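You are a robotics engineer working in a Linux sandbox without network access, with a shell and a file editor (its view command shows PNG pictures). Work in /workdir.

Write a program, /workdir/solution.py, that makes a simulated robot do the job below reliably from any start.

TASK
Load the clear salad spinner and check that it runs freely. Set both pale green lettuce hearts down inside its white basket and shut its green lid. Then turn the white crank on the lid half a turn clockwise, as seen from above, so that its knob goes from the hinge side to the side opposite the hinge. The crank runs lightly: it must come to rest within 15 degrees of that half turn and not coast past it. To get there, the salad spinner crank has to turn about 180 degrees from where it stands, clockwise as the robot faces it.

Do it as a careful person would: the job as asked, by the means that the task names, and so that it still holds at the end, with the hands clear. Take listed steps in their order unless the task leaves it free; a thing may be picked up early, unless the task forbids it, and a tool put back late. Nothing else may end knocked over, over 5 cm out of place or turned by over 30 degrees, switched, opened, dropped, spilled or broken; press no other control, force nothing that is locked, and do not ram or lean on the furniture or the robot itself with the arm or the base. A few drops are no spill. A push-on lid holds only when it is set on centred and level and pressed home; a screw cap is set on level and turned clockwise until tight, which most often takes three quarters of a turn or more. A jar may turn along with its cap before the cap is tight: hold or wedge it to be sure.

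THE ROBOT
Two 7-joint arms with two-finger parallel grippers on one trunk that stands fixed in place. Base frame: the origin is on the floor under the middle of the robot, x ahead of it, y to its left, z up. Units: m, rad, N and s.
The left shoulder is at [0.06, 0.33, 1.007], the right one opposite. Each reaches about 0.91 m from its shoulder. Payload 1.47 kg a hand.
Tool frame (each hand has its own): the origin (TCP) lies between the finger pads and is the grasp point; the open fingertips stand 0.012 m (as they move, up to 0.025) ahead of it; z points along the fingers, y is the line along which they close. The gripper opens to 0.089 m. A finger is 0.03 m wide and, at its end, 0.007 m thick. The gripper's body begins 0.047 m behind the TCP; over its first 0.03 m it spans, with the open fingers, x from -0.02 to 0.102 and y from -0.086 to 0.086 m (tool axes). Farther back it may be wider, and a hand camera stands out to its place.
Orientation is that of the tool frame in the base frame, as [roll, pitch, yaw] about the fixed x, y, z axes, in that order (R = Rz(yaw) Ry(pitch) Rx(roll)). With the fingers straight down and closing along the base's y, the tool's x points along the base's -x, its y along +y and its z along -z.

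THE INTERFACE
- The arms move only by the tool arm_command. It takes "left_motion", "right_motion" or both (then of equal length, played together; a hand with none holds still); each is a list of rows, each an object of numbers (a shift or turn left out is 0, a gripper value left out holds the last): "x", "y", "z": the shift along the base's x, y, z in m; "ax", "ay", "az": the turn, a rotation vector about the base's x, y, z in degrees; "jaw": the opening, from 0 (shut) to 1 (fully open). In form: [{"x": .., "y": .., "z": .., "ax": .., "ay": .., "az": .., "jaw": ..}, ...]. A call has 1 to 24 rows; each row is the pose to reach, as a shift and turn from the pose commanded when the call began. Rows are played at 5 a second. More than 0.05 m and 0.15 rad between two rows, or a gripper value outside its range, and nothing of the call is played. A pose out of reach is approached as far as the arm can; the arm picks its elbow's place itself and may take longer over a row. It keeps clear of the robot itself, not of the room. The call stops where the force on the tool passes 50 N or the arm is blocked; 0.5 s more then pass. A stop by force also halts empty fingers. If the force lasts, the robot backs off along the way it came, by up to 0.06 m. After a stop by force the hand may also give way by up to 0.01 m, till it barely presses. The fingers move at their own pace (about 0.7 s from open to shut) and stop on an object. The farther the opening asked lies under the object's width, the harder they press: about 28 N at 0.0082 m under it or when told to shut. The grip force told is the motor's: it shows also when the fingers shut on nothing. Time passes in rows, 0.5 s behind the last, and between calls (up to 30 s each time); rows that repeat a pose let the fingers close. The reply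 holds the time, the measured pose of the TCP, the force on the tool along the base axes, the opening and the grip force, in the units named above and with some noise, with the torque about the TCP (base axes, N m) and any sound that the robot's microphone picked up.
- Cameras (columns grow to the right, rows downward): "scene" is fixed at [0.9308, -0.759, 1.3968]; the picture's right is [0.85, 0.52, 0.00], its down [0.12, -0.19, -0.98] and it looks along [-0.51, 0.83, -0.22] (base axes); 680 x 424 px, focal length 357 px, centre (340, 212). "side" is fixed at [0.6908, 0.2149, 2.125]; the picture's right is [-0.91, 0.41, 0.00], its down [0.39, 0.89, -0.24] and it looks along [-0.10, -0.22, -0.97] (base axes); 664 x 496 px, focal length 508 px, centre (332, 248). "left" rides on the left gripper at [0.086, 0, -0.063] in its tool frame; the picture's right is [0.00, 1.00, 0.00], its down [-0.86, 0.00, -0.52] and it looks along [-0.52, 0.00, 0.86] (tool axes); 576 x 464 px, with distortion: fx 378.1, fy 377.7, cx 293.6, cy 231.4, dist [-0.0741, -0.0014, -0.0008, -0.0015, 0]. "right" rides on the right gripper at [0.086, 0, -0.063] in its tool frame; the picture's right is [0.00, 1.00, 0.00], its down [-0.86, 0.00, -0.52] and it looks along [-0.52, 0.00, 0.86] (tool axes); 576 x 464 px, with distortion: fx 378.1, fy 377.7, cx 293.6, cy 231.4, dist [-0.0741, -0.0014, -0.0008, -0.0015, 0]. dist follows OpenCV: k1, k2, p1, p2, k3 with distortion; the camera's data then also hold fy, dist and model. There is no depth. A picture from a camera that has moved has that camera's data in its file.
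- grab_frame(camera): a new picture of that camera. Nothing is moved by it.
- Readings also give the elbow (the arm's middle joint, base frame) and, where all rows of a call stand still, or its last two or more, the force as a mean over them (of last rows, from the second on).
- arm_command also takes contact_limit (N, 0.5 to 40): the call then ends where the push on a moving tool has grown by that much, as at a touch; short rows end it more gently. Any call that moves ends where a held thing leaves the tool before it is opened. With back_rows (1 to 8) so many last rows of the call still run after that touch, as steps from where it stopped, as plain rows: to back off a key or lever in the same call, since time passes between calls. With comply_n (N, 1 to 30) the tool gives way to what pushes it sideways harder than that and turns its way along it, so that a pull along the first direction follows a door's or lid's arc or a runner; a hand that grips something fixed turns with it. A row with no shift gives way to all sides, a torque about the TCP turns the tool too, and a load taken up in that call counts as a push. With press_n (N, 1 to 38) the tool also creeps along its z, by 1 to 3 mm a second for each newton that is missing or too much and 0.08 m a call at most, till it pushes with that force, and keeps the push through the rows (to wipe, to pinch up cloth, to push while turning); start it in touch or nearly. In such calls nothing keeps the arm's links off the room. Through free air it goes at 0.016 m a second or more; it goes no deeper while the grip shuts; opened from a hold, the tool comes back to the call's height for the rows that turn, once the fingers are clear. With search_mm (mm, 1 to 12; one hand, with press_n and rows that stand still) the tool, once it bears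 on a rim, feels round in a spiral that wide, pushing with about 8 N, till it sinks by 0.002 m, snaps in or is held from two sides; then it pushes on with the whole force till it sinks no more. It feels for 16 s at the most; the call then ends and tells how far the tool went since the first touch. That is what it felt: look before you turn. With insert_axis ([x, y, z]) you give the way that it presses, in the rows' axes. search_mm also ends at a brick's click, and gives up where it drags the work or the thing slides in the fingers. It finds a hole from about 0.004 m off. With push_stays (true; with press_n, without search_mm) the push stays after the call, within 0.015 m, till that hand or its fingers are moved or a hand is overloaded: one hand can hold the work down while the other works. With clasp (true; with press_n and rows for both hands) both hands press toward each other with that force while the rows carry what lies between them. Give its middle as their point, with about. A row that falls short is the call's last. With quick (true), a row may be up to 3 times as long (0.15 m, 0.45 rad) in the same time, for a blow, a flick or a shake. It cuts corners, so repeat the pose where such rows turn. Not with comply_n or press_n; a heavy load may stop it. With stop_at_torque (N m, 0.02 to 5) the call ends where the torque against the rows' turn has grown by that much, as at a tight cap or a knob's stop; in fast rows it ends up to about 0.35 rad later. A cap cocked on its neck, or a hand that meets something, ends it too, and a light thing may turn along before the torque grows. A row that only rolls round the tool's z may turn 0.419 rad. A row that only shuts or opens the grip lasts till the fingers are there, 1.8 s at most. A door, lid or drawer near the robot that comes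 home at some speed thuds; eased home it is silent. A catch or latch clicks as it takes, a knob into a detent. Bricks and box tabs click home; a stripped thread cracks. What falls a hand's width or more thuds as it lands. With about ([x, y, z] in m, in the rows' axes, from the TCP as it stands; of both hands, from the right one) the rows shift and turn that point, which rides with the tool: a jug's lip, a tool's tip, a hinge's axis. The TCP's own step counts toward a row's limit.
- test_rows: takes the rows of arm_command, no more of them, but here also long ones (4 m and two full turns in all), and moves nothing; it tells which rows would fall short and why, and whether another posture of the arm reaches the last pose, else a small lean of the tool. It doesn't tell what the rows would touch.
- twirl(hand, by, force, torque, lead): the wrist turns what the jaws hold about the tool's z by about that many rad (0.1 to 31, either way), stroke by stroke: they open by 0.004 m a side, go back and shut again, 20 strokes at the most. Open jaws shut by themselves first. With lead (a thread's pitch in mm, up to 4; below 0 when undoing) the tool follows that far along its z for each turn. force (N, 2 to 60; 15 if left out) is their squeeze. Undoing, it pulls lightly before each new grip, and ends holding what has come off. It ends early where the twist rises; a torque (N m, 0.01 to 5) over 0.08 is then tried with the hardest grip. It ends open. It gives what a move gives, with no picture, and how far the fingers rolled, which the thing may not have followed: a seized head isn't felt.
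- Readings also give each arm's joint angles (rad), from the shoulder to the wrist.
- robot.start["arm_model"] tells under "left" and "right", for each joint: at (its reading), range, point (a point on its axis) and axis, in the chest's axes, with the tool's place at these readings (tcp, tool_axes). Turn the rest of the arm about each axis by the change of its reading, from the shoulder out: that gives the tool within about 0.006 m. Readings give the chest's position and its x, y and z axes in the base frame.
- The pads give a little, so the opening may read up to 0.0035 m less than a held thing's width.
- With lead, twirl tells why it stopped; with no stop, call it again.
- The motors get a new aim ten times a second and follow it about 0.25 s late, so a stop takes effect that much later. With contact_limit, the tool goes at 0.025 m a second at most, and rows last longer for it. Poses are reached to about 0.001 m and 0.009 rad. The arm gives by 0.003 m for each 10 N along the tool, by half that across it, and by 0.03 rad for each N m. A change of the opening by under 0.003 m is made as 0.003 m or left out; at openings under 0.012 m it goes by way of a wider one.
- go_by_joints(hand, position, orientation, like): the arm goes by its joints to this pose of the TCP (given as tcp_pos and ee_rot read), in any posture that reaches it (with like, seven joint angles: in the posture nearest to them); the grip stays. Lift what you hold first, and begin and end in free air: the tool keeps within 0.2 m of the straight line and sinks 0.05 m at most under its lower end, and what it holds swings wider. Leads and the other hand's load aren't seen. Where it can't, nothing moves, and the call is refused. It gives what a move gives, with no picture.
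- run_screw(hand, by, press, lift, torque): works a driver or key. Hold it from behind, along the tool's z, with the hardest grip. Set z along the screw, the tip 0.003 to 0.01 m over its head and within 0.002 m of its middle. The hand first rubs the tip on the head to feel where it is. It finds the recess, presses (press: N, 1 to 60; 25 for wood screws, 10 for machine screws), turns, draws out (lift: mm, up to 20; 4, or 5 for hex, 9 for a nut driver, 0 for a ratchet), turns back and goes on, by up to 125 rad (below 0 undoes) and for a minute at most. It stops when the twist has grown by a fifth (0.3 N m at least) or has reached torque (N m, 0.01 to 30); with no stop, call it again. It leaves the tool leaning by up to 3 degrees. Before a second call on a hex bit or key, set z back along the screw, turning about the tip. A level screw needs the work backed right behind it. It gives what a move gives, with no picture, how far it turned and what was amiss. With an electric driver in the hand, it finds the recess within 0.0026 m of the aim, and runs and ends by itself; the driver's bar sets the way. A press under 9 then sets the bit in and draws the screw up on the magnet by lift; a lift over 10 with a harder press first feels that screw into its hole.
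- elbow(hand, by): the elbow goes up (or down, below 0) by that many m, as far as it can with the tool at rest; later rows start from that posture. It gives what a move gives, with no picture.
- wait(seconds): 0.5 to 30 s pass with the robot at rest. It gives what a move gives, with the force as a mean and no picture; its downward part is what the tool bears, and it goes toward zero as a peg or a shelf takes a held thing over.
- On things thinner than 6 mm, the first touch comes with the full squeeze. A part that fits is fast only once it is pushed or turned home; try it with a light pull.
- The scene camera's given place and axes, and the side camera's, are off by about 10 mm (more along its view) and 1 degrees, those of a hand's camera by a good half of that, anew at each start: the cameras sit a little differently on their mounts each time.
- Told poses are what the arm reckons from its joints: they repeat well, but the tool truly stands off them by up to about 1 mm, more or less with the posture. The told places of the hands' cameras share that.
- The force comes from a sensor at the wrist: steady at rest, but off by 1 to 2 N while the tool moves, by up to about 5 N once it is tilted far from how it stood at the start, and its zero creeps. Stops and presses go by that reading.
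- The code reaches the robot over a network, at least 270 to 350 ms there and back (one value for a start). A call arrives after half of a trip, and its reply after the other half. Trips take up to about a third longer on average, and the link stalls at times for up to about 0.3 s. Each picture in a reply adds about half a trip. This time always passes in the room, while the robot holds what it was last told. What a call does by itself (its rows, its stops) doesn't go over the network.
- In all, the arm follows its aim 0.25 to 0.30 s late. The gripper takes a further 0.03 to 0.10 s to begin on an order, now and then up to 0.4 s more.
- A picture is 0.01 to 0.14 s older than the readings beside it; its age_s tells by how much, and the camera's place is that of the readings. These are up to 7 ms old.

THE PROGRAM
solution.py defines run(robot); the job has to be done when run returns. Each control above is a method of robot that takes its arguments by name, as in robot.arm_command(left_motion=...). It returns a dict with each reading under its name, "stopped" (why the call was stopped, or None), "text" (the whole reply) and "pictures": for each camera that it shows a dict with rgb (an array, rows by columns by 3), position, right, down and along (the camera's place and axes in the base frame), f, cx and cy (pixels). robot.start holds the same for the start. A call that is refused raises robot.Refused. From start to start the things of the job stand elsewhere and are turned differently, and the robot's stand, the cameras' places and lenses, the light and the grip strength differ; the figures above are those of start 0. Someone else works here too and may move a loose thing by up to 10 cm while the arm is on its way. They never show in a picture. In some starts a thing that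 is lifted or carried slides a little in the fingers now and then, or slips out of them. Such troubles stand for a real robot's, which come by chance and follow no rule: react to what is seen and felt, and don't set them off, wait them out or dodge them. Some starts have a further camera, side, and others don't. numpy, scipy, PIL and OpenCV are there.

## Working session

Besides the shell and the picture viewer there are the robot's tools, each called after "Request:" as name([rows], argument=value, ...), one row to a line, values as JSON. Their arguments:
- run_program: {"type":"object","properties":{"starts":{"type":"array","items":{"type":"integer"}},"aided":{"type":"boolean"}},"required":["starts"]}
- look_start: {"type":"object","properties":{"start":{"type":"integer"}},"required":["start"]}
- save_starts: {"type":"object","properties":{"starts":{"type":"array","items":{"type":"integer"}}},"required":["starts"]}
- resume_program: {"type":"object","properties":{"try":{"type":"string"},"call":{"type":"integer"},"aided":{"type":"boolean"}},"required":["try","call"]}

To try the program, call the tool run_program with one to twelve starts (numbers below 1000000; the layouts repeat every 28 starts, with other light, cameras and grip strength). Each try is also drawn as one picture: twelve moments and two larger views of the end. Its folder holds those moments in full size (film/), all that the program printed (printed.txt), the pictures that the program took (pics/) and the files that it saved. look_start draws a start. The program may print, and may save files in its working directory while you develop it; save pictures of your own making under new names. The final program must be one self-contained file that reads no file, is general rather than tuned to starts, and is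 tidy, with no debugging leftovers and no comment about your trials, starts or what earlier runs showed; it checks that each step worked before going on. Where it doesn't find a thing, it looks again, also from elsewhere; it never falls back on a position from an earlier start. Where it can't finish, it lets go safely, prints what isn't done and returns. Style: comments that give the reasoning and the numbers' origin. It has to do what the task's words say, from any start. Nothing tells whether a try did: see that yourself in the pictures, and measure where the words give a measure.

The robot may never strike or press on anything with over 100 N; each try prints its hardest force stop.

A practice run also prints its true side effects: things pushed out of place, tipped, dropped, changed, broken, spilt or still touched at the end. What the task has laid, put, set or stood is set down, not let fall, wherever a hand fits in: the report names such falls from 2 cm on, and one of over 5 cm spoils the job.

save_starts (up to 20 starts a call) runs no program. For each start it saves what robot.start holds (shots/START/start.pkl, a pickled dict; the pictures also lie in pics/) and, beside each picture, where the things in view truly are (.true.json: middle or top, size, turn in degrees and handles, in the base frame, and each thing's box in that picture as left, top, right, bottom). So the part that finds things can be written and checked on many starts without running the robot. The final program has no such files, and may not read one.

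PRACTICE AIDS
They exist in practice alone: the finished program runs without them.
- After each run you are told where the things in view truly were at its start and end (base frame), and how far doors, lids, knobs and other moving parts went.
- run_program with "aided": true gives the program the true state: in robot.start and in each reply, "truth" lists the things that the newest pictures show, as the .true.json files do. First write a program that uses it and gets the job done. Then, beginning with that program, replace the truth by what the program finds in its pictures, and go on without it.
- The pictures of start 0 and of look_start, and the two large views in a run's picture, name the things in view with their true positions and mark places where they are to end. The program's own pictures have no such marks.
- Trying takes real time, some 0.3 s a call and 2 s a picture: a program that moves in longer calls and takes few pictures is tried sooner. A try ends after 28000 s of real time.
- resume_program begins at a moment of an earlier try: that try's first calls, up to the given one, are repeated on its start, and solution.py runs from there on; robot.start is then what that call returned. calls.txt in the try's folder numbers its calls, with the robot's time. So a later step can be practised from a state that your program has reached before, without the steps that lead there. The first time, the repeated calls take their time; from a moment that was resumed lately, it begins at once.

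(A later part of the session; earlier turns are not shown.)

```bash
cd /workdir; cat dev/parts/20_spinner* dev/parts/30_hearts* 
```

```text
# ---------------------------------------------------------------- the spinner

def ring(radius, count):
    turns = np.linspace(0, 2 * np.pi, count, endpoint=False)
    return radius * np.c_[np.cos(turns), np.sin(turns), np.zeros(count)]


def to_segment(points, a, b):
    a, way = np.asarray(a), np.subtract(b, a)
    share = np.clip((points - a) @ way / (way @ way), 0, 1)
    return np.linalg.norm(points - a - share[..., None] * way, axis=-1)


def lid_frames(states, counter):
    """Pivots and lid axes (rows: toward the tab, along the hinge, out of the top) for (x, y, hinge, angle)."""
    x, y, hinge, angle = np.moveaxis(np.asarray(states, float), -1, 0)
    hinge, angle = np.radians(hinge), np.radians(angle)[..., None]
    back = np.stack([np.cos(hinge), np.sin(hinge), 0 * x], -1)
    pivot = np.stack([x, y, 0 * x + counter + PIVOT_HEIGHT], -1) + PIVOT_OFFSET * back
    return pivot, np.stack([UP * np.sin(angle) - back * np.cos(angle), np.cross(UP, back),
                            UP * np.cos(angle) + back * np.sin(angle)], -2)


class Spinner:
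    """Where the spinner stands: its centre, the heading of its hinge and the lid's angle (degrees)."""

    def __init__(self, room, state):
        self.room, self.state = room, np.array(state, float)
        self.centre = np.r_[self.state[:2], room.counter]
        self.hinge, self.angle = self.state[2:]
        self.pivot, self.lid_axes = lid_frames(self.state, room.counter)

    def with_lid_at(self, angle):
        return Spinner(self.room, np.r_[self.state[:3], angle])

    def on_lid(self, points):
        return self.pivot + np.asarray(points) @ self.lid_axes

    def knob(self, heading, height):
        """A point on the knob's axis with the lid shut, at a height above the counter."""
        return self.centre + CRANK_RADIUS * toward(heading) + height * UP

    def to_bowl(self, points):
        offset = points - self.centre
        section = np.stack([np.hypot(offset[..., 0], offset[..., 1]), offset[..., 2]], -1)
        return np.min([to_segment(section, a, b) for a, b in zip(BOWL_SECTION, BOWL_SECTION[1:])], 0)

    def to_lid(self, points):
        along, across, out = np.moveaxis((points - self.pivot) @ self.lid_axes.T, -1, 0)
        radius = np.hypot(along - PIVOT_OFFSET, across)
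        disc = np.hypot(np.maximum(radius - LID_RADIUS, 0), out - np.clip(out, *LID_FACES))
        tab = np.linalg.norm([along - np.clip(along, PIVOT_OFFSET, TAB_END), out - np.clip(out, *TAB_FACES),
                              np.maximum(np.abs(across) - TAB_WIDTH / 2, 0)], axis=0)
        return np.minimum(disc, tab)

    def to_crank(self, points):
        """Distance to all the room that the crank's knob can sweep."""
        along, across, out = np.moveaxis((points - self.pivot) @ self.lid_axes.T, -1, 0)
        beyond = np.hypot(along - PIVOT_OFFSET, across) - CRANK_RADIUS - KNOB_WIDTH / 2
        return np.hypot(np.maximum(beyond, 0), out - np.clip(out, 0, KNOB_TOP - PIVOT_HEIGHT))

    def distance(self, points):
        return np.min([self.to_bowl(points), self.to_lid(points), self.to_crank(points)], 0)

    def lid_parts(self):
        """Corner points of the lid's disc and of its tab."""
        disc = np.vstack([ring(LID_RADIUS, 48) + [PIVOT_OFFSET, 0, face] for face in LID_FACES])
        tab = list(itertools.product((0.24, TAB_END), (-TAB_WIDTH / 2, TAB_WIDTH / 2), TAB_FACES))
        return self.on_lid(disc), self.on_lid(tab)

    def off_outline(self, view, rays):
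        """How many pixels these rays pass outside (or, below 0, inside) the lid's outline."""
        gaps = []
        for part in self.lid_parts():
            local = view.local(part)
            flat = local[:, :2] / np.maximum(local[:, 2:], 0.01)
            hull = flat[cv2.convexHull(flat.astype(np.float32), returnPoints=False)[:, 0]]
            edges = np.roll(hull, -1, 0) - hull
            normals = edges[:, ::-1] * [1, -1] / (np.linalg.norm(edges, axis=1, keepdims=True) + 1e-12)
            gaps.append((rays[:, :2] @ normals.T - (hull * normals).sum(1)).max(1))
        return np.min(gaps, 0) * view.lens[0, 0]

    def hides(self, view):
        """Mask of the pixels taken up by the lid and its green hinge block, with a border."""
        mask = np.zeros(view.rgb.shape[:2], np.uint8)
        block = self.pivot + np.vstack([ring(0.03, 8), ring(0.03, 8) - 0.025 * UP])
        for part in (*self.lid_parts(), block):
            local = view.local(part)
            local = local[local[:, 2] > 0.03]
            if len(local) > 2:
                cv2.fillConvexPoly(mask, cv2.convexHull(view.through_lens(local).astype(np.int32)), 1)
        return cv2.dilate(mask, np.ones((9, 9), np.uint8)) > 0


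def lid_evidence(view):
    """Votes per pixel (+1 the lid's green, -1 anything else, 0 hidden) and rays along the green's outline."""
    hue, saturation, value = view.colours()
    # The lid has hue 80 to 88 and saturation 0.72; lettuce has 60 to 75 and 0.45 to 0.6.
    sure = (hue > 74) & (hue < 110) & (saturation > 0.6) & (value > 0.08)
    # Halfway to the counter's colour, so that the outline lies mid-edge and takes in the lid's sheen.
    green = ((hue > 64) & (hue < 115) & (saturation > 0.4) & (value > 0.08)).astype(np.uint8)
    count, labels = cv2.connectedComponents(cv2.morphologyEx(green, cv2.MORPH_OPEN, np.ones((3, 3), np.uint8)))
    lid = np.bincount(labels[sure], minlength=count) > np.maximum(0.4 * np.bincount(labels.ravel()), 800)
    lid[0] = False
    lid = lid[labels]
    contours = cv2.findContours(lid.astype(np.uint8), cv2.RETR_EXTERNAL, cv2.CHAIN_APPROX_NONE)[0]
    outline = np.vstack([c[::4, 0] for c in contours] + [np.zeros((0, 2), int)])
    trusted = cv2.erode(np.pad(view.clear, 1).astype(np.uint8), np.ones((9, 9), np.uint8))[1:-1, 1:-1]
    outline = outline[trusted[outline[:, 1], outline[:, 0]] > 0]
    votes = (np.where(lid, 1, -1) * view.clear).astype(np.int8)
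    return votes, view.rays(outline) if len(outline) else np.zeros((0, 3))


def fit_spinner(room, views, guesses, known=None):
    """The spinner whose lid best explains the green in these pictures, or None if none does.

    The guesses (x, y, hinge, angle) are ranked by colour, the best are fitted to the outline.
    A known earlier state is tried as well, and holds whatever the pictures leave open.
    """
    evidence = [(view, *lid_evidence(view)) for view in views]
    evidence = [e for e in evidence if len(e[2]) >= 15]
    if not evidence:
        return None
    inside = np.vstack([ring(0.08, 6), ring(0.108, 14), [[0.138, 0, 0]]]) + [PIVOT_OFFSET, 0, 0]
    outside = np.delete(ring(0.15, 14), 0, 0) + [PIVOT_OFFSET, 0, 0]

    def votes_for(states, points):
        pivots, axes = lid_frames(states, room.counter)
        spots = (pivots[:, None] + points @ axes).reshape(-1, 3)
        return np.hstack([view.sample(votes, spots).reshape(len(states), -1) for view, votes, _ in evidence])

    def gaps(state):
        spinner = Spinner(room, state)
        # Contour pixels lie half a pixel inside the true edge.
        return np.concatenate([spinner.off_outline(view, rays) + 0.5 for view, _, rays in evidence])

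    guesses = np.array(guesses, float)
    score = votes_for(guesses, inside).sum(1) - (votes_for(guesses, outside) > 0).sum(1)
    starts = list(guesses[np.argsort(-score)[:3]]) + ([] if known is None else [known])
    best, most = None, 0
    for start in starts:
        state = start
        # The lid's angle is held tightly to its guess: one picture hardly tells it from a shift.
        for pixels in (8, 1.5):
            def misfit(x):
                off = gaps(x) / pixels
                return np.r_[np.sign(off) * np.sqrt(np.log1p(off ** 2)), (x - start) / [0.01, 0.01, 2, 0.3]]
            state = least_squares(misfit, state, x_scale=[0.002, 0.002, 1, 1], max_nfev=20).x
        on_edge = np.exp(-(gaps(state) / 3) ** 2)
        votes = votes_for(state[None], inside)
        covered = (votes > 0).sum() / max((votes != 0).sum(), 1)
        # Sheen and the crank take up to a third of the green; they also add false stretches of outline.
        if covered > 0.6 and on_edge.mean() > 0.35 and on_edge.sum() > max(most, 40):
            best, most = Spinner(room, state), on_edge.sum()
    return best


def search_spinner(room, views):
    """Look for the open spinner anywhere in reach; its opening faces the robot to within 50 degrees."""
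    places = itertools.product(np.arange(0.15, 0.95, 0.03), np.arange(-0.78, 0.79, 0.03))
    return fit_spinner(room, views, [(x, y, heading_of((x, y)) + turn, 90)
                                     for x, y in places for turn in (-50, -25, 0, 25, 50)])


def track_spinner(spinner, view, angles):
    """Find the spinner again within the 0.1 m that it may have been moved, its lid at one of these angles."""
    shifts = np.arange(-0.12, 0.121, 0.015)
    guesses = [np.r_[spinner.state[:3] + step, angle]
               for step in itertools.product(shifts, shifts, (-20, -10, 0, 10, 20)) for angle in angles]
    return fit_spinner(spinner.room, [view], guesses, np.r_[spinner.state[:3], angles[0]])


def find_knob(spinner, view):
    """Heading of the crank's knob in a picture from above, or None.

    Arm and knob are colourless on the green; sheen is too, but has no green right beside it.
    """
    grey = np.clip((0.55 - view.colours()[1]) / 0.3, 0, 1) * view.clear
    headings = np.arange(0, 360, 1.0)

    def greyness(spots):
        along, across, height = np.array(spots).T
        points = [spinner.centre + np.outer(along, toward(h)) + np.outer(across, toward(h + 90))
                  + np.outer(height, UP) for h in headings]
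        return view.sample(grey, np.vstack(points)).reshape(len(headings), -1).mean(1)

    top = np.array([CRANK_RADIUS, 0, KNOB_TOP])
    rod = [(along, across, CRANK_ARM_HEIGHT) for along in (0.038, 0.042, 0.046) for across in (-0.005, 0, 0.005)]
    beside = [(along, across, CRANK_ARM_HEIGHT) for along in (0.038, 0.042, 0.046) for across in (-0.014, 0.014)]
    around = [spot for spot in ring(KNOB_WIDTH / 2 + 0.004, 16) if spot[0] > -0.005] + top
    score = (greyness(np.vstack([ring(0.005, 6) + top, ring(0.0105, 16) + top, rod]))
             - greyness(np.vstack([around, beside])))
    if score.max() < 0.35:
        return None
    peak = headings[score.argmax()]
    offsets = wrap(headings - peak)
    weights = np.maximum(score - 0.7 * score.max(), 0) * (np.abs(offsets) < 20)
    return peak + float(weights @ offsets / weights.sum())


# ---------------------------------------------------------------- lettuce and clutter

Heart = namedtuple('Heart', 'centre outline area whole')


def lettuce_mask(view, spinner):
    """Pale green pixels.  The dumpling press is as green but has a saturation under 0.25."""
    hue, saturation, value = view.colours(1.5)
    mask = (hue > 51) & (hue < 100) & (saturation > 0.3) & (value > 0.06) & view.clear & ~spinner.hides(view)
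    mask = cv2.morphologyEx(mask.astype(np.uint8), cv2.MORPH_OPEN, np.ones((5, 5), np.uint8))
    return cv2.morphologyEx(mask, cv2.MORPH_CLOSE, np.ones((5, 5), np.uint8))


def lettuce_patches(view, spinner, floor):
    """Each pale green patch, laid on the plane through the middle of a heart that lies on this floor."""
    place = view.pose()[0]
    open_view = np.pad(view.clear & ~spinner.hides(view), 1).astype(np.uint8)
    open_view = cv2.erode(open_view, np.ones((5, 5), np.uint8))[1:-1, 1:-1]
    patches = []
    for contour in cv2.findContours(lettuce_mask(view, spinner), cv2.RETR_EXTERNAL, cv2.CHAIN_APPROX_NONE)[0]:
        pixels = contour[:, 0]
        if len(pixels) < 30:
            continue
        outline = view.meet(view.rays(pixels), floor + HEART_RADIUS)
        moments = cv2.moments(outline[:, :2].astype(np.float32) * 1000)
        if moments['m00'] < 100:
            continue
        centre = np.array([moments['m10'] / moments['m00'] / 1000, moments['m01'] / moments['m00'] / 1000,
                           floor + HEART_RADIUS])
        # Seen aslant, a round body's shadow on the plane is stretched by 1 / cosine along the view.
        sight = centre - place
        cosine = -sight[2] / np.linalg.norm(sight)
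        if cosine < 0.45:
            continue
        way = toward(heading_of(sight))
        outline = outline - np.outer((outline - centre) @ way * (1 - cosine), way)
        whole = open_view[pixels[:, 1], pixels[:, 0]].mean() > 0.97
        patches.append(Heart(centre, outline, moments['m00'] * 1e-6 * cosine, whole))
    return patches


def hearts_on_counter(view, spinner):
    """Patches of a heart's size (0.085 by 0.05 m, about 0.003 m2) outside the bowl."""
    hearts = []
    place = view.pose()[0]
    for patch in lettuce_patches(view, spinner, spinner.room.counter):
        width, length = sorted(cv2.minAreaRect(patch.outline[:, :2].astype(np.float32))[1])
        # The line of sight to lettuce in the basket goes on to meet this plane outside the bowl.
        in_basket = patch.centre + (place - patch.centre) * FLOOR_HEIGHT / (place - patch.centre)[2]
        if (0.0014 < patch.area < 0.0048 and 0.024 < width < 0.068 and 0.045 < length < 0.11
                and patch.area > 0.55 * width * length
                and np.linalg.norm((in_basket - spinner.centre)[:2]) > 0.115):
            hearts.append(patch)
    return hearts


def lettuce_in_basket(view, spinner):
    return [patch for patch in lettuce_patches(view, spinner, spinner.room.counter + FLOOR_HEIGHT)
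            if patch.area > 0.0005 and np.linalg.norm((patch.centre - spinner.centre)[:2]) < 0.085]


def gather_hearts(views, spinner):
    """Hearts over several pictures, the best attested first; each from its steepest whole view."""
    sightings = [(heart, view) for view in views for heart in hearts_on_counter(view, spinner)]
    sightings.sort(key=lambda s: (not s[0].whole, np.linalg.norm((s[0].centre - s[1].pose()[0])[:2])))
    groups = []
    for heart, _ in sightings:
        near = [g for g in groups if np.linalg.norm(g[0].centre - heart.centre) < 0.04]
        if near:
            near[0].append(heart)
        else:
            groups.append([heart])
    return [g[0] for g in sorted(groups, key=lambda g: -sum(1 + h.whole for h in g))]


class Clutter:
    """Room taken by the other things, carved out of cubes: where a picture shows counter, nothing stands before it.

    It is a guess (glass is missed, flat things come out too tall), so it steers choices and forbids none.
    """
    STEP = 0.01
    LEVELS = 30

    def __init__(self, room):
        self.room = room
        self.corner = np.array([PLAN_AREA[0][0], PLAN_AREA[1][0], room.counter + self.STEP])
        shape = [round((high - low) / self.STEP) for low, high in PLAN_AREA] + [self.LEVELS]
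        self.cubes = self.corner + self.STEP * np.moveaxis(np.indices(shape), 0, -1)
        self.empty = np.zeros(shape, bool)
        self.filled = np.zeros(shape, int)
        self.field = np.ones(shape)

    def carve(self, views, spinner):
        for view in views:
            hue, saturation, value = view.colours(3)
            counter = (np.abs(hue - 39) < 10) & (np.abs(saturation - 0.39) < 0.12) & (value > 0.15)
            counter |= (value > 0.9) & (saturation < 0.4) & (np.abs(hue - 48) < 18)  # where red is clipped
            counter |= cv2.dilate(lettuce_mask(view, spinner), np.ones((9, 9), np.uint8)) > 0
            counter = cv2.erode(cv2.medianBlur(counter.astype(np.uint8), 7), np.ones((5, 5), np.uint8))
            verdict = (np.where(counter > 0, 1, -1) * view.clear).astype(np.int8)
            open_cubes = ~self.empty
            verdict = view.sample(verdict, self.cubes[open_cubes])
            self.filled[open_cubes] += verdict < 0
            self.empty[open_cubes] = verdict > 0
        # One picture gives only a cone; and things stand on the counter, so a gap ends a column.
        solid = np.cumprod(~self.empty & (self.filled >= 2), axis=2).astype(bool)
        # The spinner has its own, exact model.
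        reach = self.cubes[:, :, 0] - spinner.centre
        solid[np.linalg.norm(reach[..., :2], axis=2) < 0.15] = False
        solid[spinner.to_lid(self.cubes[:, :, -5]) < 0.04] = False
        # Nearer than the nearest matched speckle lies the gap before the counter, whose floor is no thing.
        speckle = np.vstack([view.meet(rays, self.room.counter) for view, _, rays, _ in self.room.matches])
        bearing, distance = np.arctan2(self.cubes[:, :, 0, 1], self.cubes[:, :, 0, 0]), np.hypot(*speckle[:, :2].T)
        for middle in np.radians(np.arange(-175, 180, 10)):
            alike = np.abs(np.arctan2(speckle[:, 1], speckle[:, 0]) - middle) < 0.15
            edge = np.percentile(distance[alike], 3) if alike.any() else np.inf
            solid[(np.abs(bearing - middle) < 0.088) & (np.hypot(*self.cubes[:, :, 0, :2].T).T < edge)] = False
        self.heights = solid.sum(2)
        if solid.any():
            self.field = (distance_transform_edt(~solid) - 0.5) * self.STEP

    def distance(self, points):
        index = np.moveaxis((points - self.corner) / self.STEP, -1, 0)
        above = np.maximum(index[2] - self.LEVELS + 1, 0) * self.STEP
        return map_coordinates(self.field, index, order=1, mode='nearest') + above
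```

```bash
cd /workdir; cat dev/parts/50_arm* dev/parts/60_plan* 
```

```text
# ---------------------------------------------------------------- the arms

class Trouble(Exception):
    """A step did not go as planned; the text says how."""


def heading_of(vector):
    return float(np.degrees(np.arctan2(vector[1], vector[0])))


def toward(heading):
    return np.array([np.cos(np.radians(heading)), np.sin(np.radians(heading)), 0.0])


def wrap(degrees):
    return (degrees + 180) % 360 - 180


def make_pose(place, heading, pitch=0.0, side=0.0):
    """A pose is (x, y, z, lean x, lean y, heading), so that poses can be blended linearly.

    The heading (degrees, not wrapped) is the side on which the camera sits when the fingers point
    down.  The lean (degrees) then swings the fingers: by pitch toward the heading, by side to its left.
    """
    lean = pitch * toward(heading) + side * toward(heading + 90)
    return np.r_[place, lean[:2], heading]


def axes_of(poses):
    """Tool axes (columns) of one pose or of an array of poses."""
    poses = np.asarray(poses, float)
    rows = poses.reshape(-1, 6)
    zero = np.zeros(len(rows))
    turn = (Rotation.from_rotvec(np.c_[rows[:, 4], -rows[:, 3], zero], degrees=True)
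            * Rotation.from_rotvec(np.c_[zero, zero, rows[:, 5]], degrees=True))
    return (turn.as_matrix() * [1, -1, -1]).reshape(poses.shape[:-1] + (3, 3))


def shifted(pose, by):
    return pose + np.r_[by, 0, 0, 0]


def backed(pose, by):
    """The pose drawn back along the fingers."""
    return shifted(pose, -by * axes_of(pose)[:, 2])


def in_steps(poses, step=0.04, turn=7.5):
    """Poses along a chain, without its first, no farther apart than a row may be (0.05 m, 8.6 degrees)."""
    steps = []
    for a, b in zip(poses, poses[1:]):
        count = max(np.linalg.norm((b - a)[:3]) / step, (np.linalg.norm((b - a)[3:5]) + abs((b - a)[5])) / turn, 1)
        steps += list(np.linspace(a, b, int(np.ceil(count)) + 1)[1:])
    return np.array(steps)


class Arm:
    """One arm: its last readings, its reach, and moves that report how they ended."""

    def __init__(self, robot, room, hand):
        self.robot, self.room, self.hand = robot, room, hand
        self.side = 1 if hand == 'left' else -1
        self.shoulder = np.array(robot.start['chest position']) + [0.06, 0.33 * self.side, 0]
        self.home = make_pose(self.shoulder + [0.27, 0, 0.353], 0, 45)
        self.reply = robot.start
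        self.heard = ''
        self.pose = self.measured(self.heading_by_joints())

    def reading(self, name):
        return self.reply[f'{self.hand}_{name}']

    def outward(self, place):
        """Heading from the shoulder to a place."""
        return heading_of(np.asarray(place)[:3] - self.shoulder)

    def heading_by_joints(self):
        """The last joint reads zero with the camera on the far side, which tells the heading's winding."""
        return self.outward(self.reading('tcp_pos')) + self.side * np.degrees(self.reading('joint angles')[6])

    def measured(self, near):
        axes = Rotation.from_euler('xyz', self.reading('ee_rot')).as_matrix()
        fingers = axes[:, 2]
        lean = np.degrees(np.arccos(np.clip(-fingers[2], -1, 1))) * toward(heading_of(fingers))
        upright = Rotation.from_rotvec([-lean[1], lean[0], 0], degrees=True).apply(axes[:, 0])
        return np.r_[self.reading('tcp_pos'), lean[:2], near + wrap(heading_of(upright) - near)]

    def spare(self, poses):
        """Reach to spare (m) at these poses; -1 where the last joint would come near its end (175 degrees).

        From the arm's model: the wrist lies 0.247 m behind the TCP and 0.076 m off the tool's axis,
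        and can be 0.649 m from the shoulder at most.
        """
        poses = np.atleast_2d(poses)
        fingers = axes_of(poses)[:, :, 2]
        span = poses[:, :3] - 0.247 * fingers - self.shoulder
        along = (span * fingers).sum(1)
        across = np.linalg.norm(span - along[:, None] * fingers, axis=1) - 0.076
        wound = np.abs(poses[:, 5] - np.degrees(np.arctan2(span[:, 1], span[:, 0])))
        return np.where(wound < 150, 0.649 - np.hypot(along, across), -1.0)

    def rows(self, poses, opening=None):
        """Rows of arm_command for these poses, as seen from the present one."""
        turns = Rotation.from_matrix(axes_of(poses) @ axes_of(self.pose).T).as_rotvec(degrees=True)
        rows = [dict(zip(('x', 'y', 'z', 'ax', 'ay', 'az'), map(float, np.r_[pose[:3] - self.pose[:3], turn])))
                for pose, turn in zip(poses, turns)]
        if opening is not None:
            rows[0]['jaw'] = float(np.clip(opening / FULL_OPENING, 0, 1))
        return rows

    def command(self, rows, near, **options):
        self.reply = self.robot.arm_command(**{f'{self.hand}_motion': rows}, **options)
        self.heard += ' '.join(line for line in self.reply['text'].splitlines() if line.startswith('heard'))
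        self.pose = self.measured(near)

    def can_follow(self, poses):
        """Ask the robot whether the arm reaches all along this chain from where it is."""
        steps = in_steps([self.pose] + list(poses))
        picks = np.unique(np.linspace(0, len(steps) - 1, min(len(steps), 24)).round().astype(int))
        reply = self.robot.test_rows(**{f'{self.hand}_motion': self.rows(steps[picks])})
        return f'{self.hand} hand would fall short' not in reply

    def follow(self, poses, opening=None, step=0.04, turn=7.5, **options):
        """Move through the poses; returns why the robot stopped, or None if it didn't."""
        steps = in_steps([self.pose] + list(poses), step, turn)
        # 20 rows turn by 150 degrees at most, so that a rotation vector still tells the way round.
        for chunk in np.array_split(steps, -(-len(steps) // 20)):
            self.command(self.rows(chunk, opening), chunk[len(chunk) // 2, 5], **options)
            opening = None
            if self.reply['stopped']:
                return self.reply['stopped']
            miss = np.abs(self.pose - chunk[-1])
            if miss[:3].max() > 0.012 or miss[3:].max() > 5:
                raise Trouble(f'the {self.hand} arm fell short of a pose')
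        return None

    def go(self, poses, opening=None, **options):
        """Move through the poses where nothing should be in the way."""
        stopped = self.follow(poses, opening, **options)
        if stopped:
            raise Trouble(f'the {self.hand} arm {stopped}')

    def unwind(self):
        """Go home by the joints, into the plain posture there: elbow up, wrist bent forward."""
        angles = Rotation.from_matrix(axes_of(self.home)).as_euler('xyz')
        self.reply = self.robot.go_by_joints(hand=self.hand, position=self.home[:3].tolist(),
                                             orientation=angles.tolist(), like=[0, -0.915, 0, 1.9, 0, 1.375, 0])
        self.pose = self.measured(self.heading_by_joints())

    def jaw(self, opening):
        """Set the opening (m); returns the grip force."""
        self.command([{'jaw': float(np.clip(opening / FULL_OPENING, 0, 1))}], self.pose[5])
        return self.reading('gripper_force')

    def look(self, learn=True):
        """A new picture of this hand's camera; with learn, it also refines the cameras' mounts."""
        picture = self.robot.grab_frame(camera=self.hand)['pictures'][self.hand]
        view = View(self.room, self.hand, picture, self.reading('width'))
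        if learn:
            self.room.add(view)
        return view


# ---------------------------------------------------------------- planning

Grasp = namedtuple('Grasp', 'arm pose hover opening load pitch side')


def hand_balls(opening):
    """The hand as balls (x, y, z, radius) in the tool frame, from its description and its outline in pictures."""
    tip, half = tip_length(opening), opening / 2
    # The knuckles swing out and back as the fingers open.
    knuckle = np.array([np.interp(opening, [0, 0.05, 0.068, 0.089], ends)
                        for ends in ([0.052, 0.074, 0.081, 0.088], [-0.04, -0.053, -0.06, -0.07])]) - [0.012, 0]
    balls = []
    for side in (-1, 1):
        for x in (-0.011, 0, 0.011):
            balls += [(x, side * (half + 0.0035), tip - back, 0.004) for back in (0.004, 0.012)]
            balls += [(x * 0.85, side * (half + 0.006), tip - back, 0.006) for back in (0.022, 0.033)]
        link = np.vstack([np.linspace([half + 0.011, tip - 0.046], knuckle, 4), (knuckle + [0.04, -0.095]) / 2])
        balls += [(x, side * y, z, 0.012) for x in (-0.006, 0.006) for y, z in link]
        balls += [(0, side * 0.034, -0.067, 0.02), (0, side * 0.025, -0.095, 0.03), (0, side * 0.016, -0.128, 0.038)]
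        balls += [(0.092, side * 0.007, -0.078, 0.023)]  # camera
        balls += [(-0.046, side * 0.008, z, 0.014) for z in (-0.094, -0.11)]  # box on the other side
    balls += [(0, 0, -0.067, 0.02), (0.062, 0, -0.103, 0.017), (0, 0, -0.165, 0.04), (0, 0, -0.21, 0.045),
              (0, 0, -0.255, 0.05)]
    return np.array(balls)


def placed(balls, poses):
    """Centres of tool-frame balls at each pose."""
    poses = np.atleast_2d(poses)
    return poses[:, None, :3] + balls[:, :3] @ axes_of(poses).transpose(0, 2, 1)


def clearance(distance, balls, poses):
    """Least gap at each pose between the balls and what this distance function stands for."""
    return (distance(placed(balls, poses)) - balls[:, 3]).min(1)


def lacking(gap, wanted):
    """Cost that grows from 0 at the wanted gap to 1 at a touch, and on beyond it."""
    return np.maximum(1 - gap / wanted, 0) ** 2


def lean_to_reach(arm, pose, spare=0.015):
    """The pose with its fingers leant away from the shoulder as little as the arm's reach needs."""
    leans = np.arange(0, 50, 1.0)[:, None] * np.r_[0, 0, 0, toward(arm.outward(pose))[:2], 0]
    enough = arm.spare(pose + leans) >= spare
    return pose + leans[enough.argmax()]


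def way_out(pose):
    """The most upright direction in the plane of the fingers: along it, they pass either side of a thing."""
    closing = axes_of(pose)[:, 1]
    way = UP - closing[2] * closing
    return way / np.linalg.norm(way)


def plan_route(arm, goal, balls, spinner, clutter):
    """Poses from where the arm is to the goal: straight, or over waypoints higher up and nearer the shoulder."""
    start = arm.pose
    routes = [[goal]]
    for rise, pull in itertools.product((0, 0.05, 0.12, 0.2), (0, 0.08, 0.16)):
        top = min(max(start[2], goal[2]) + rise, max(arm.home[2], start[2], goal[2]))
        ends = [np.r_[pose[:2] - pull * toward(arm.outward(pose))[:2], top, pose[3:]] for pose in (start, goal)]
        routes += [[lean_to_reach(arm, pose) for pose in via] + [goal]
                   for via in ([ends[0]], [ends[1]], ends, [(ends[0] + ends[1]) / 2])]
    routes.append([arm.home, goal])

    def cost(route):
        steps = in_steps([start] + route, 0.015, 6)
        gap = clearance(spinner.distance, balls, steps)
        low = (placed(balls, steps)[..., 2] - balls[:, 3]).min(1) - spinner.room.counter
        return (10 * lacking(gap, 0.025).sum() + 10 * lacking(low, 0.02).sum() + 100 * (arm.spare(steps) < 0.004).sum()
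                + 0.5 * np.minimum(lacking(clearance(clutter.distance, balls, steps), 0.025), 2).sum()
                + 0.04 * len(steps))

    return sorted(routes, key=cost)


def plan_view(arm, target, height, spinner, clutter, keep=()):
    """A pose from which the hand's camera looks down on the target from this height, past the points to keep in sight."""
    out = arm.outward(target)
    offsets = np.vstack([np.zeros(3), ring(0.04, 6), ring(0.08, 8), ring(0.13, 8)])
    poses = np.array([make_pose(target + offset + height * UP, out + turn, pitch) for offset in offsets
                      for turn in (-60, -30, 0, 30, 60) for pitch in (25, 31, 38, 45, 55)])
    axes, cameras = axes_of(poses), poses[:, :3].copy()
    poses[:, :3] -= axes @ CAMERA_PLACE
    sight = np.einsum('nij,ni->nj', axes @ CAMERA_AXES, target - cameras)
    # The fingers begin 14 degrees below the picture's middle, so the target belongs a little above it.
    off_centre = np.hypot(sight[:, 0] / sight[:, 2], sight[:, 1] / sight[:, 2] + 0.03)
    balls = hand_balls(FULL_OPENING)
    cost = (20 * off_centre ** 2 + 10 * (np.linalg.norm((cameras - target)[:, :2], axis=1) / height) ** 2
            + 0.003 * np.abs(poses[:, 5] - out) + 100 * (arm.spare(poses) < 0.015)
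            + 20 * lacking(clearance(spinner.distance, balls, poses), 0.04)
            + np.minimum(lacking(clearance(clutter.distance, balls, poses), 0.03), 2))
    for point in keep:
        line = point + np.linspace(0.1, 0.9, 17)[:, None, None] * (cameras - point)
        cost += 2 * lacking(spinner.distance(line).min(0), 0.015)
    return poses[cost.argmin()]


def plan_grasps(arms, heart, spinner, clutter, failed):
    """Ways to take a heart across its narrow side, the best first; those like a failed one come late."""
    flat = heart.outline - heart.centre
    narrow = min(np.arange(0, 180, 2), key=lambda h: np.ptp(flat @ toward(h)))
    options = []
    for turn in (0, -12, 12, -24, 24):
        along, across = toward(narrow + turn - 90), toward(narrow + turn)
        # The pads are 0.03 m wide: centre them on the outline that they will meet, but open for all of it.
        between = flat[np.abs(flat @ along) < 0.015] @ across
        middle = heart.centre + across * (between.max() + between.min()) / 2
        opening = min(2 * np.abs((heart.outline - middle) @ across).max() + 0.016, FULL_OPENING)
        balls = hand_balls(opening)
        body = heart.centre + np.outer((-0.02, 0, 0.02), toward(narrow - 90))
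        for arm, flip in itertools.product(arms, (-90, 90)):
            out = arm.outward(middle)
            heading = out + wrap(narrow + turn + flip - out)
            pitch, side = np.array(list(itertools.product(range(-30, 46, 5), range(-20, 21, 4)))).T
            poses = np.array([make_pose(middle, heading, p, s) for p, s in zip(pitch, side)])
            fingers = axes_of(poses)[:, :, 2]
            # The tips go 0.013 m past the heart's middle, or less where they would come within 4 mm of the counter.
            poses[:, :3] += fingers * (0.013 - tip_length(opening))
            low = (placed(balls, poses)[..., 2] - balls[:, 3]).min(1) - spinner.room.counter
            short = np.maximum(0.004 - low, 0) / -fingers[:, 2]
            poses[:, :3] -= fingers * short[:, None]
            for ways in (-fingers, np.array([way_out(pose) for pose in poses])):
                stages = [poses + np.c_[ways * lift, 0 * ways] for lift in (0, 0.025, 0.05, HOVER)]
                gap = np.min([clearance(spinner.distance, balls, stage) for stage in stages], 0)
                crowd = np.minimum(lacking(clearance(clutter.distance, balls, np.vstack(stages)), 0.015), 6)
                # The basket is best entered with the camera on the far side and some 20 degrees of pitch.
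                cost = (15 * lacking(gap, 0.015) + 0.3 * crowd.reshape(4, -1).sum(0) + (turn / 15) ** 2
                        + (short / 0.005) ** 2 + (side / 16) ** 2 + ((pitch - 12) / 25) ** 2
                        + 0.002 * abs(heading - out) + 2 * np.linalg.norm(middle - arm.shoulder))
                for bad in failed:
                    if np.linalg.norm(bad[:3] - middle) < 0.03:
                        cost += 6 * np.exp(-(((poses - bad)[:, 3:] / 15) ** 2).sum(1))
                fit = (gap > 0.002) & (short < 0.01) & (np.minimum(arm.spare(poses), arm.spare(stages[-1])) > 0.008)
                for i in np.nonzero(fit)[0][np.argsort(cost[fit])[:3]]:
                    load = np.c_[(body - poses[i, :3]) @ axes_of(poses[i]), np.full(3, HEART_RADIUS)]
                    options.append((cost[i], Grasp(arm, poses[i], stages[-1][i], opening, load, pitch[i], side[i])))
    return [grasp for _, grasp in sorted(options, key=lambda option: option[0])]


def plan_setting_down(grasp, opening, spinner, inside, failed):
    """Poses that rest the held heart on the basket's floor, clear of the lettuce already there, the best first."""
    arm, load = grasp.arm, grasp.load
    out = arm.outward(spinner.centre)
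    spots = np.array([(x, y, 0) for x, y in itertools.product(np.arange(-0.045, 0.046, 0.0075), repeat=2)
                      if np.hypot(x, y) < 0.046])
    turns = np.array(list(itertools.product(out + np.arange(-135, 136, 15), range(-10, 41, 5), range(-24, 25, 6))))
    bases = np.array([make_pose(np.zeros(3), *turn) for turn in turns])
    held = placed(load, bases)
    bases[:, :3] = spinner.centre - held[:, 1]
    bases[:, 2] += FLOOR_HEIGHT + HEART_RADIUS + held[:, 1, 2] - held[..., 2].min(1)
    # The heart should arrive as level as it lay, so that it has nowhere to fall when let go.
    effort = ((turns[:, 1] - grasp.pitch) / 20) ** 2 + ((turns[:, 2] - grasp.side) / 30) ** 2 + (turns[:, 2] / 25) ** 2
    effort += 0.002 * np.abs(turns[:, 0] - out) + 1000 * (arm.spare(bases) < 0)
    order = np.argsort(effort)[:250]
    poses = (bases[order, None] + np.c_[spots, 0 * spots]).reshape(-1, 6)
    cost = np.repeat(effort[order], len(spots))
    balls = hand_balls(opening)
    gap = clearance(spinner.distance, balls, poses)
    fit = (gap > 0.001) & (arm.spare(poses) > 0.008)
    poses, cost, gap = poses[fit], cost[fit], gap[fit]
    held = placed(load, poses)
    wall = BOWL_SECTION[1][0] - HEART_RADIUS - np.linalg.norm((held - spinner.centre)[..., :2], axis=2).max(1)
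    cost += 8 * lacking(gap, 0.01) + 2 * lacking(wall, 0.004)
    if inside:
        others = np.vstack([lying_balls(patch) for patch in inside])

        def to_others(points):
            return (np.linalg.norm(points[..., None, :] - others[:, :3], axis=-1) - others[:, 3]).min(-1)
        cost += 0.3 * lacking(clearance(to_others, np.vstack([load, balls[balls[:, 2] > -0.03]]), poses), 0.004)
    else:
        # Two hearts fit side by side when the first lies 0.035 m off the middle.
        aside = np.abs(np.einsum('ni,ni->n', (held[:, 1] - spinner.centre) * [1, 1, 0], axes_of(poses)[:, :, 1]))
        cost += 6 * lacking(aside, 0.04)
    for bad in failed:
        cost += 6 * np.exp(-(((poses - bad) / [0.015, 0.015, 1, 20, 20, 30]) ** 2).sum(1))
    ranked = []
    for pose in poses[np.argsort(cost)[:60]]:
        # Straight up, leaning as the reach demands, till the heart is 0.03 m over the rim.
        shaft = np.array([lean_to_reach(arm, shifted(pose, lift * UP), 0.008) for lift in np.linspace(0.14, 0, 6)])
        steps = in_steps(shaft, 0.01)
        if (arm.spare(steps).min() > 0.004
                and clearance(spinner.distance, balls, steps).min() > min(0.005, clearance(spinner.distance, balls, pose)[0]) - 0.001):
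            ranked.append(shaft)
    return ranked


def lying_balls(patch):
    """A lying heart as balls along its length."""
    flat = (patch.outline - patch.centre)[:, :2]
    along = np.linalg.eigh(np.cov(flat.T))[1][:, 1]
    ends = np.percentile(flat @ along, [0, 100]) + [HEART_RADIUS, -HEART_RADIUS]
    return np.c_[patch.centre + np.outer(np.linspace(*ends, 4), np.r_[along, 0]), np.full(4, HEART_RADIUS)]


def plan_strokes(arms, spinner, start, turn):
    """(arm, poses, opening) that take the knob from its heading through this turn, the most upright first.

    The jaws are a loose cage, one finger ahead of the knob and one behind.  They needn't be square
    to its way: 25 degrees off at either end saves 50 degrees of the wrist's roll.
    """
    engaged = 0.02  # how far the fingers reach down the 0.036 m knob
    options = []
    shares = np.linspace(0, 1, int(abs(turn) / 6) + 2)
    for arm, skew, offset in itertools.product(arms, (0, 12, 25), (-360, -180, 0, 180, 360)):
        skew = min(skew, abs(turn) / 2)
        headings = start + offset + turn * shares + np.sign(turn) * skew * (1 - 2 * shares)

        def cage(knobs):
            places = [spinner.knob(knob, KNOB_TOP - engaged / 2) for knob in knobs]
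            poses = [lean_to_reach(arm, make_pose(place, h), 0.02) for place, h in zip(places, headings)]
            return np.array([backed(pose, tip_length(0.035) - engaged / 2) for pose in poses])
        poses = cage(start + turn * shares)
        # A cage that leans sideways takes up more of its own opening.
        tilts = np.abs(axes_of(poses)[:, 2, 1])
        needed = KNOB_WIDTH * np.sqrt(1 - tilts ** 2) + (engaged + 0.004) * tilts
        opening = needed.max() + 0.006
        lag = np.degrees((opening - needed[-1]) / 2 / np.cos(np.radians(skew)) / CRANK_RADIUS)
        poses = cage(start + (turn + np.sign(turn) * lag) * shares)
        gap = clearance(spinner.to_lid, hand_balls(opening + 0.02), poses).min()
        if arm.spare(poses).min() > 0.008 and gap > 0.008 and tilts.max() < 0.5:
            wound = np.abs(poses[:, 5] - arm.outward(spinner.centre)).max()
            options.append((tilts.max() + 0.002 * skew + 0.002 * wound, (arm, poses, opening)))
    return [stroke for _, stroke in sorted(options, key=lambda option: option[0])]
```

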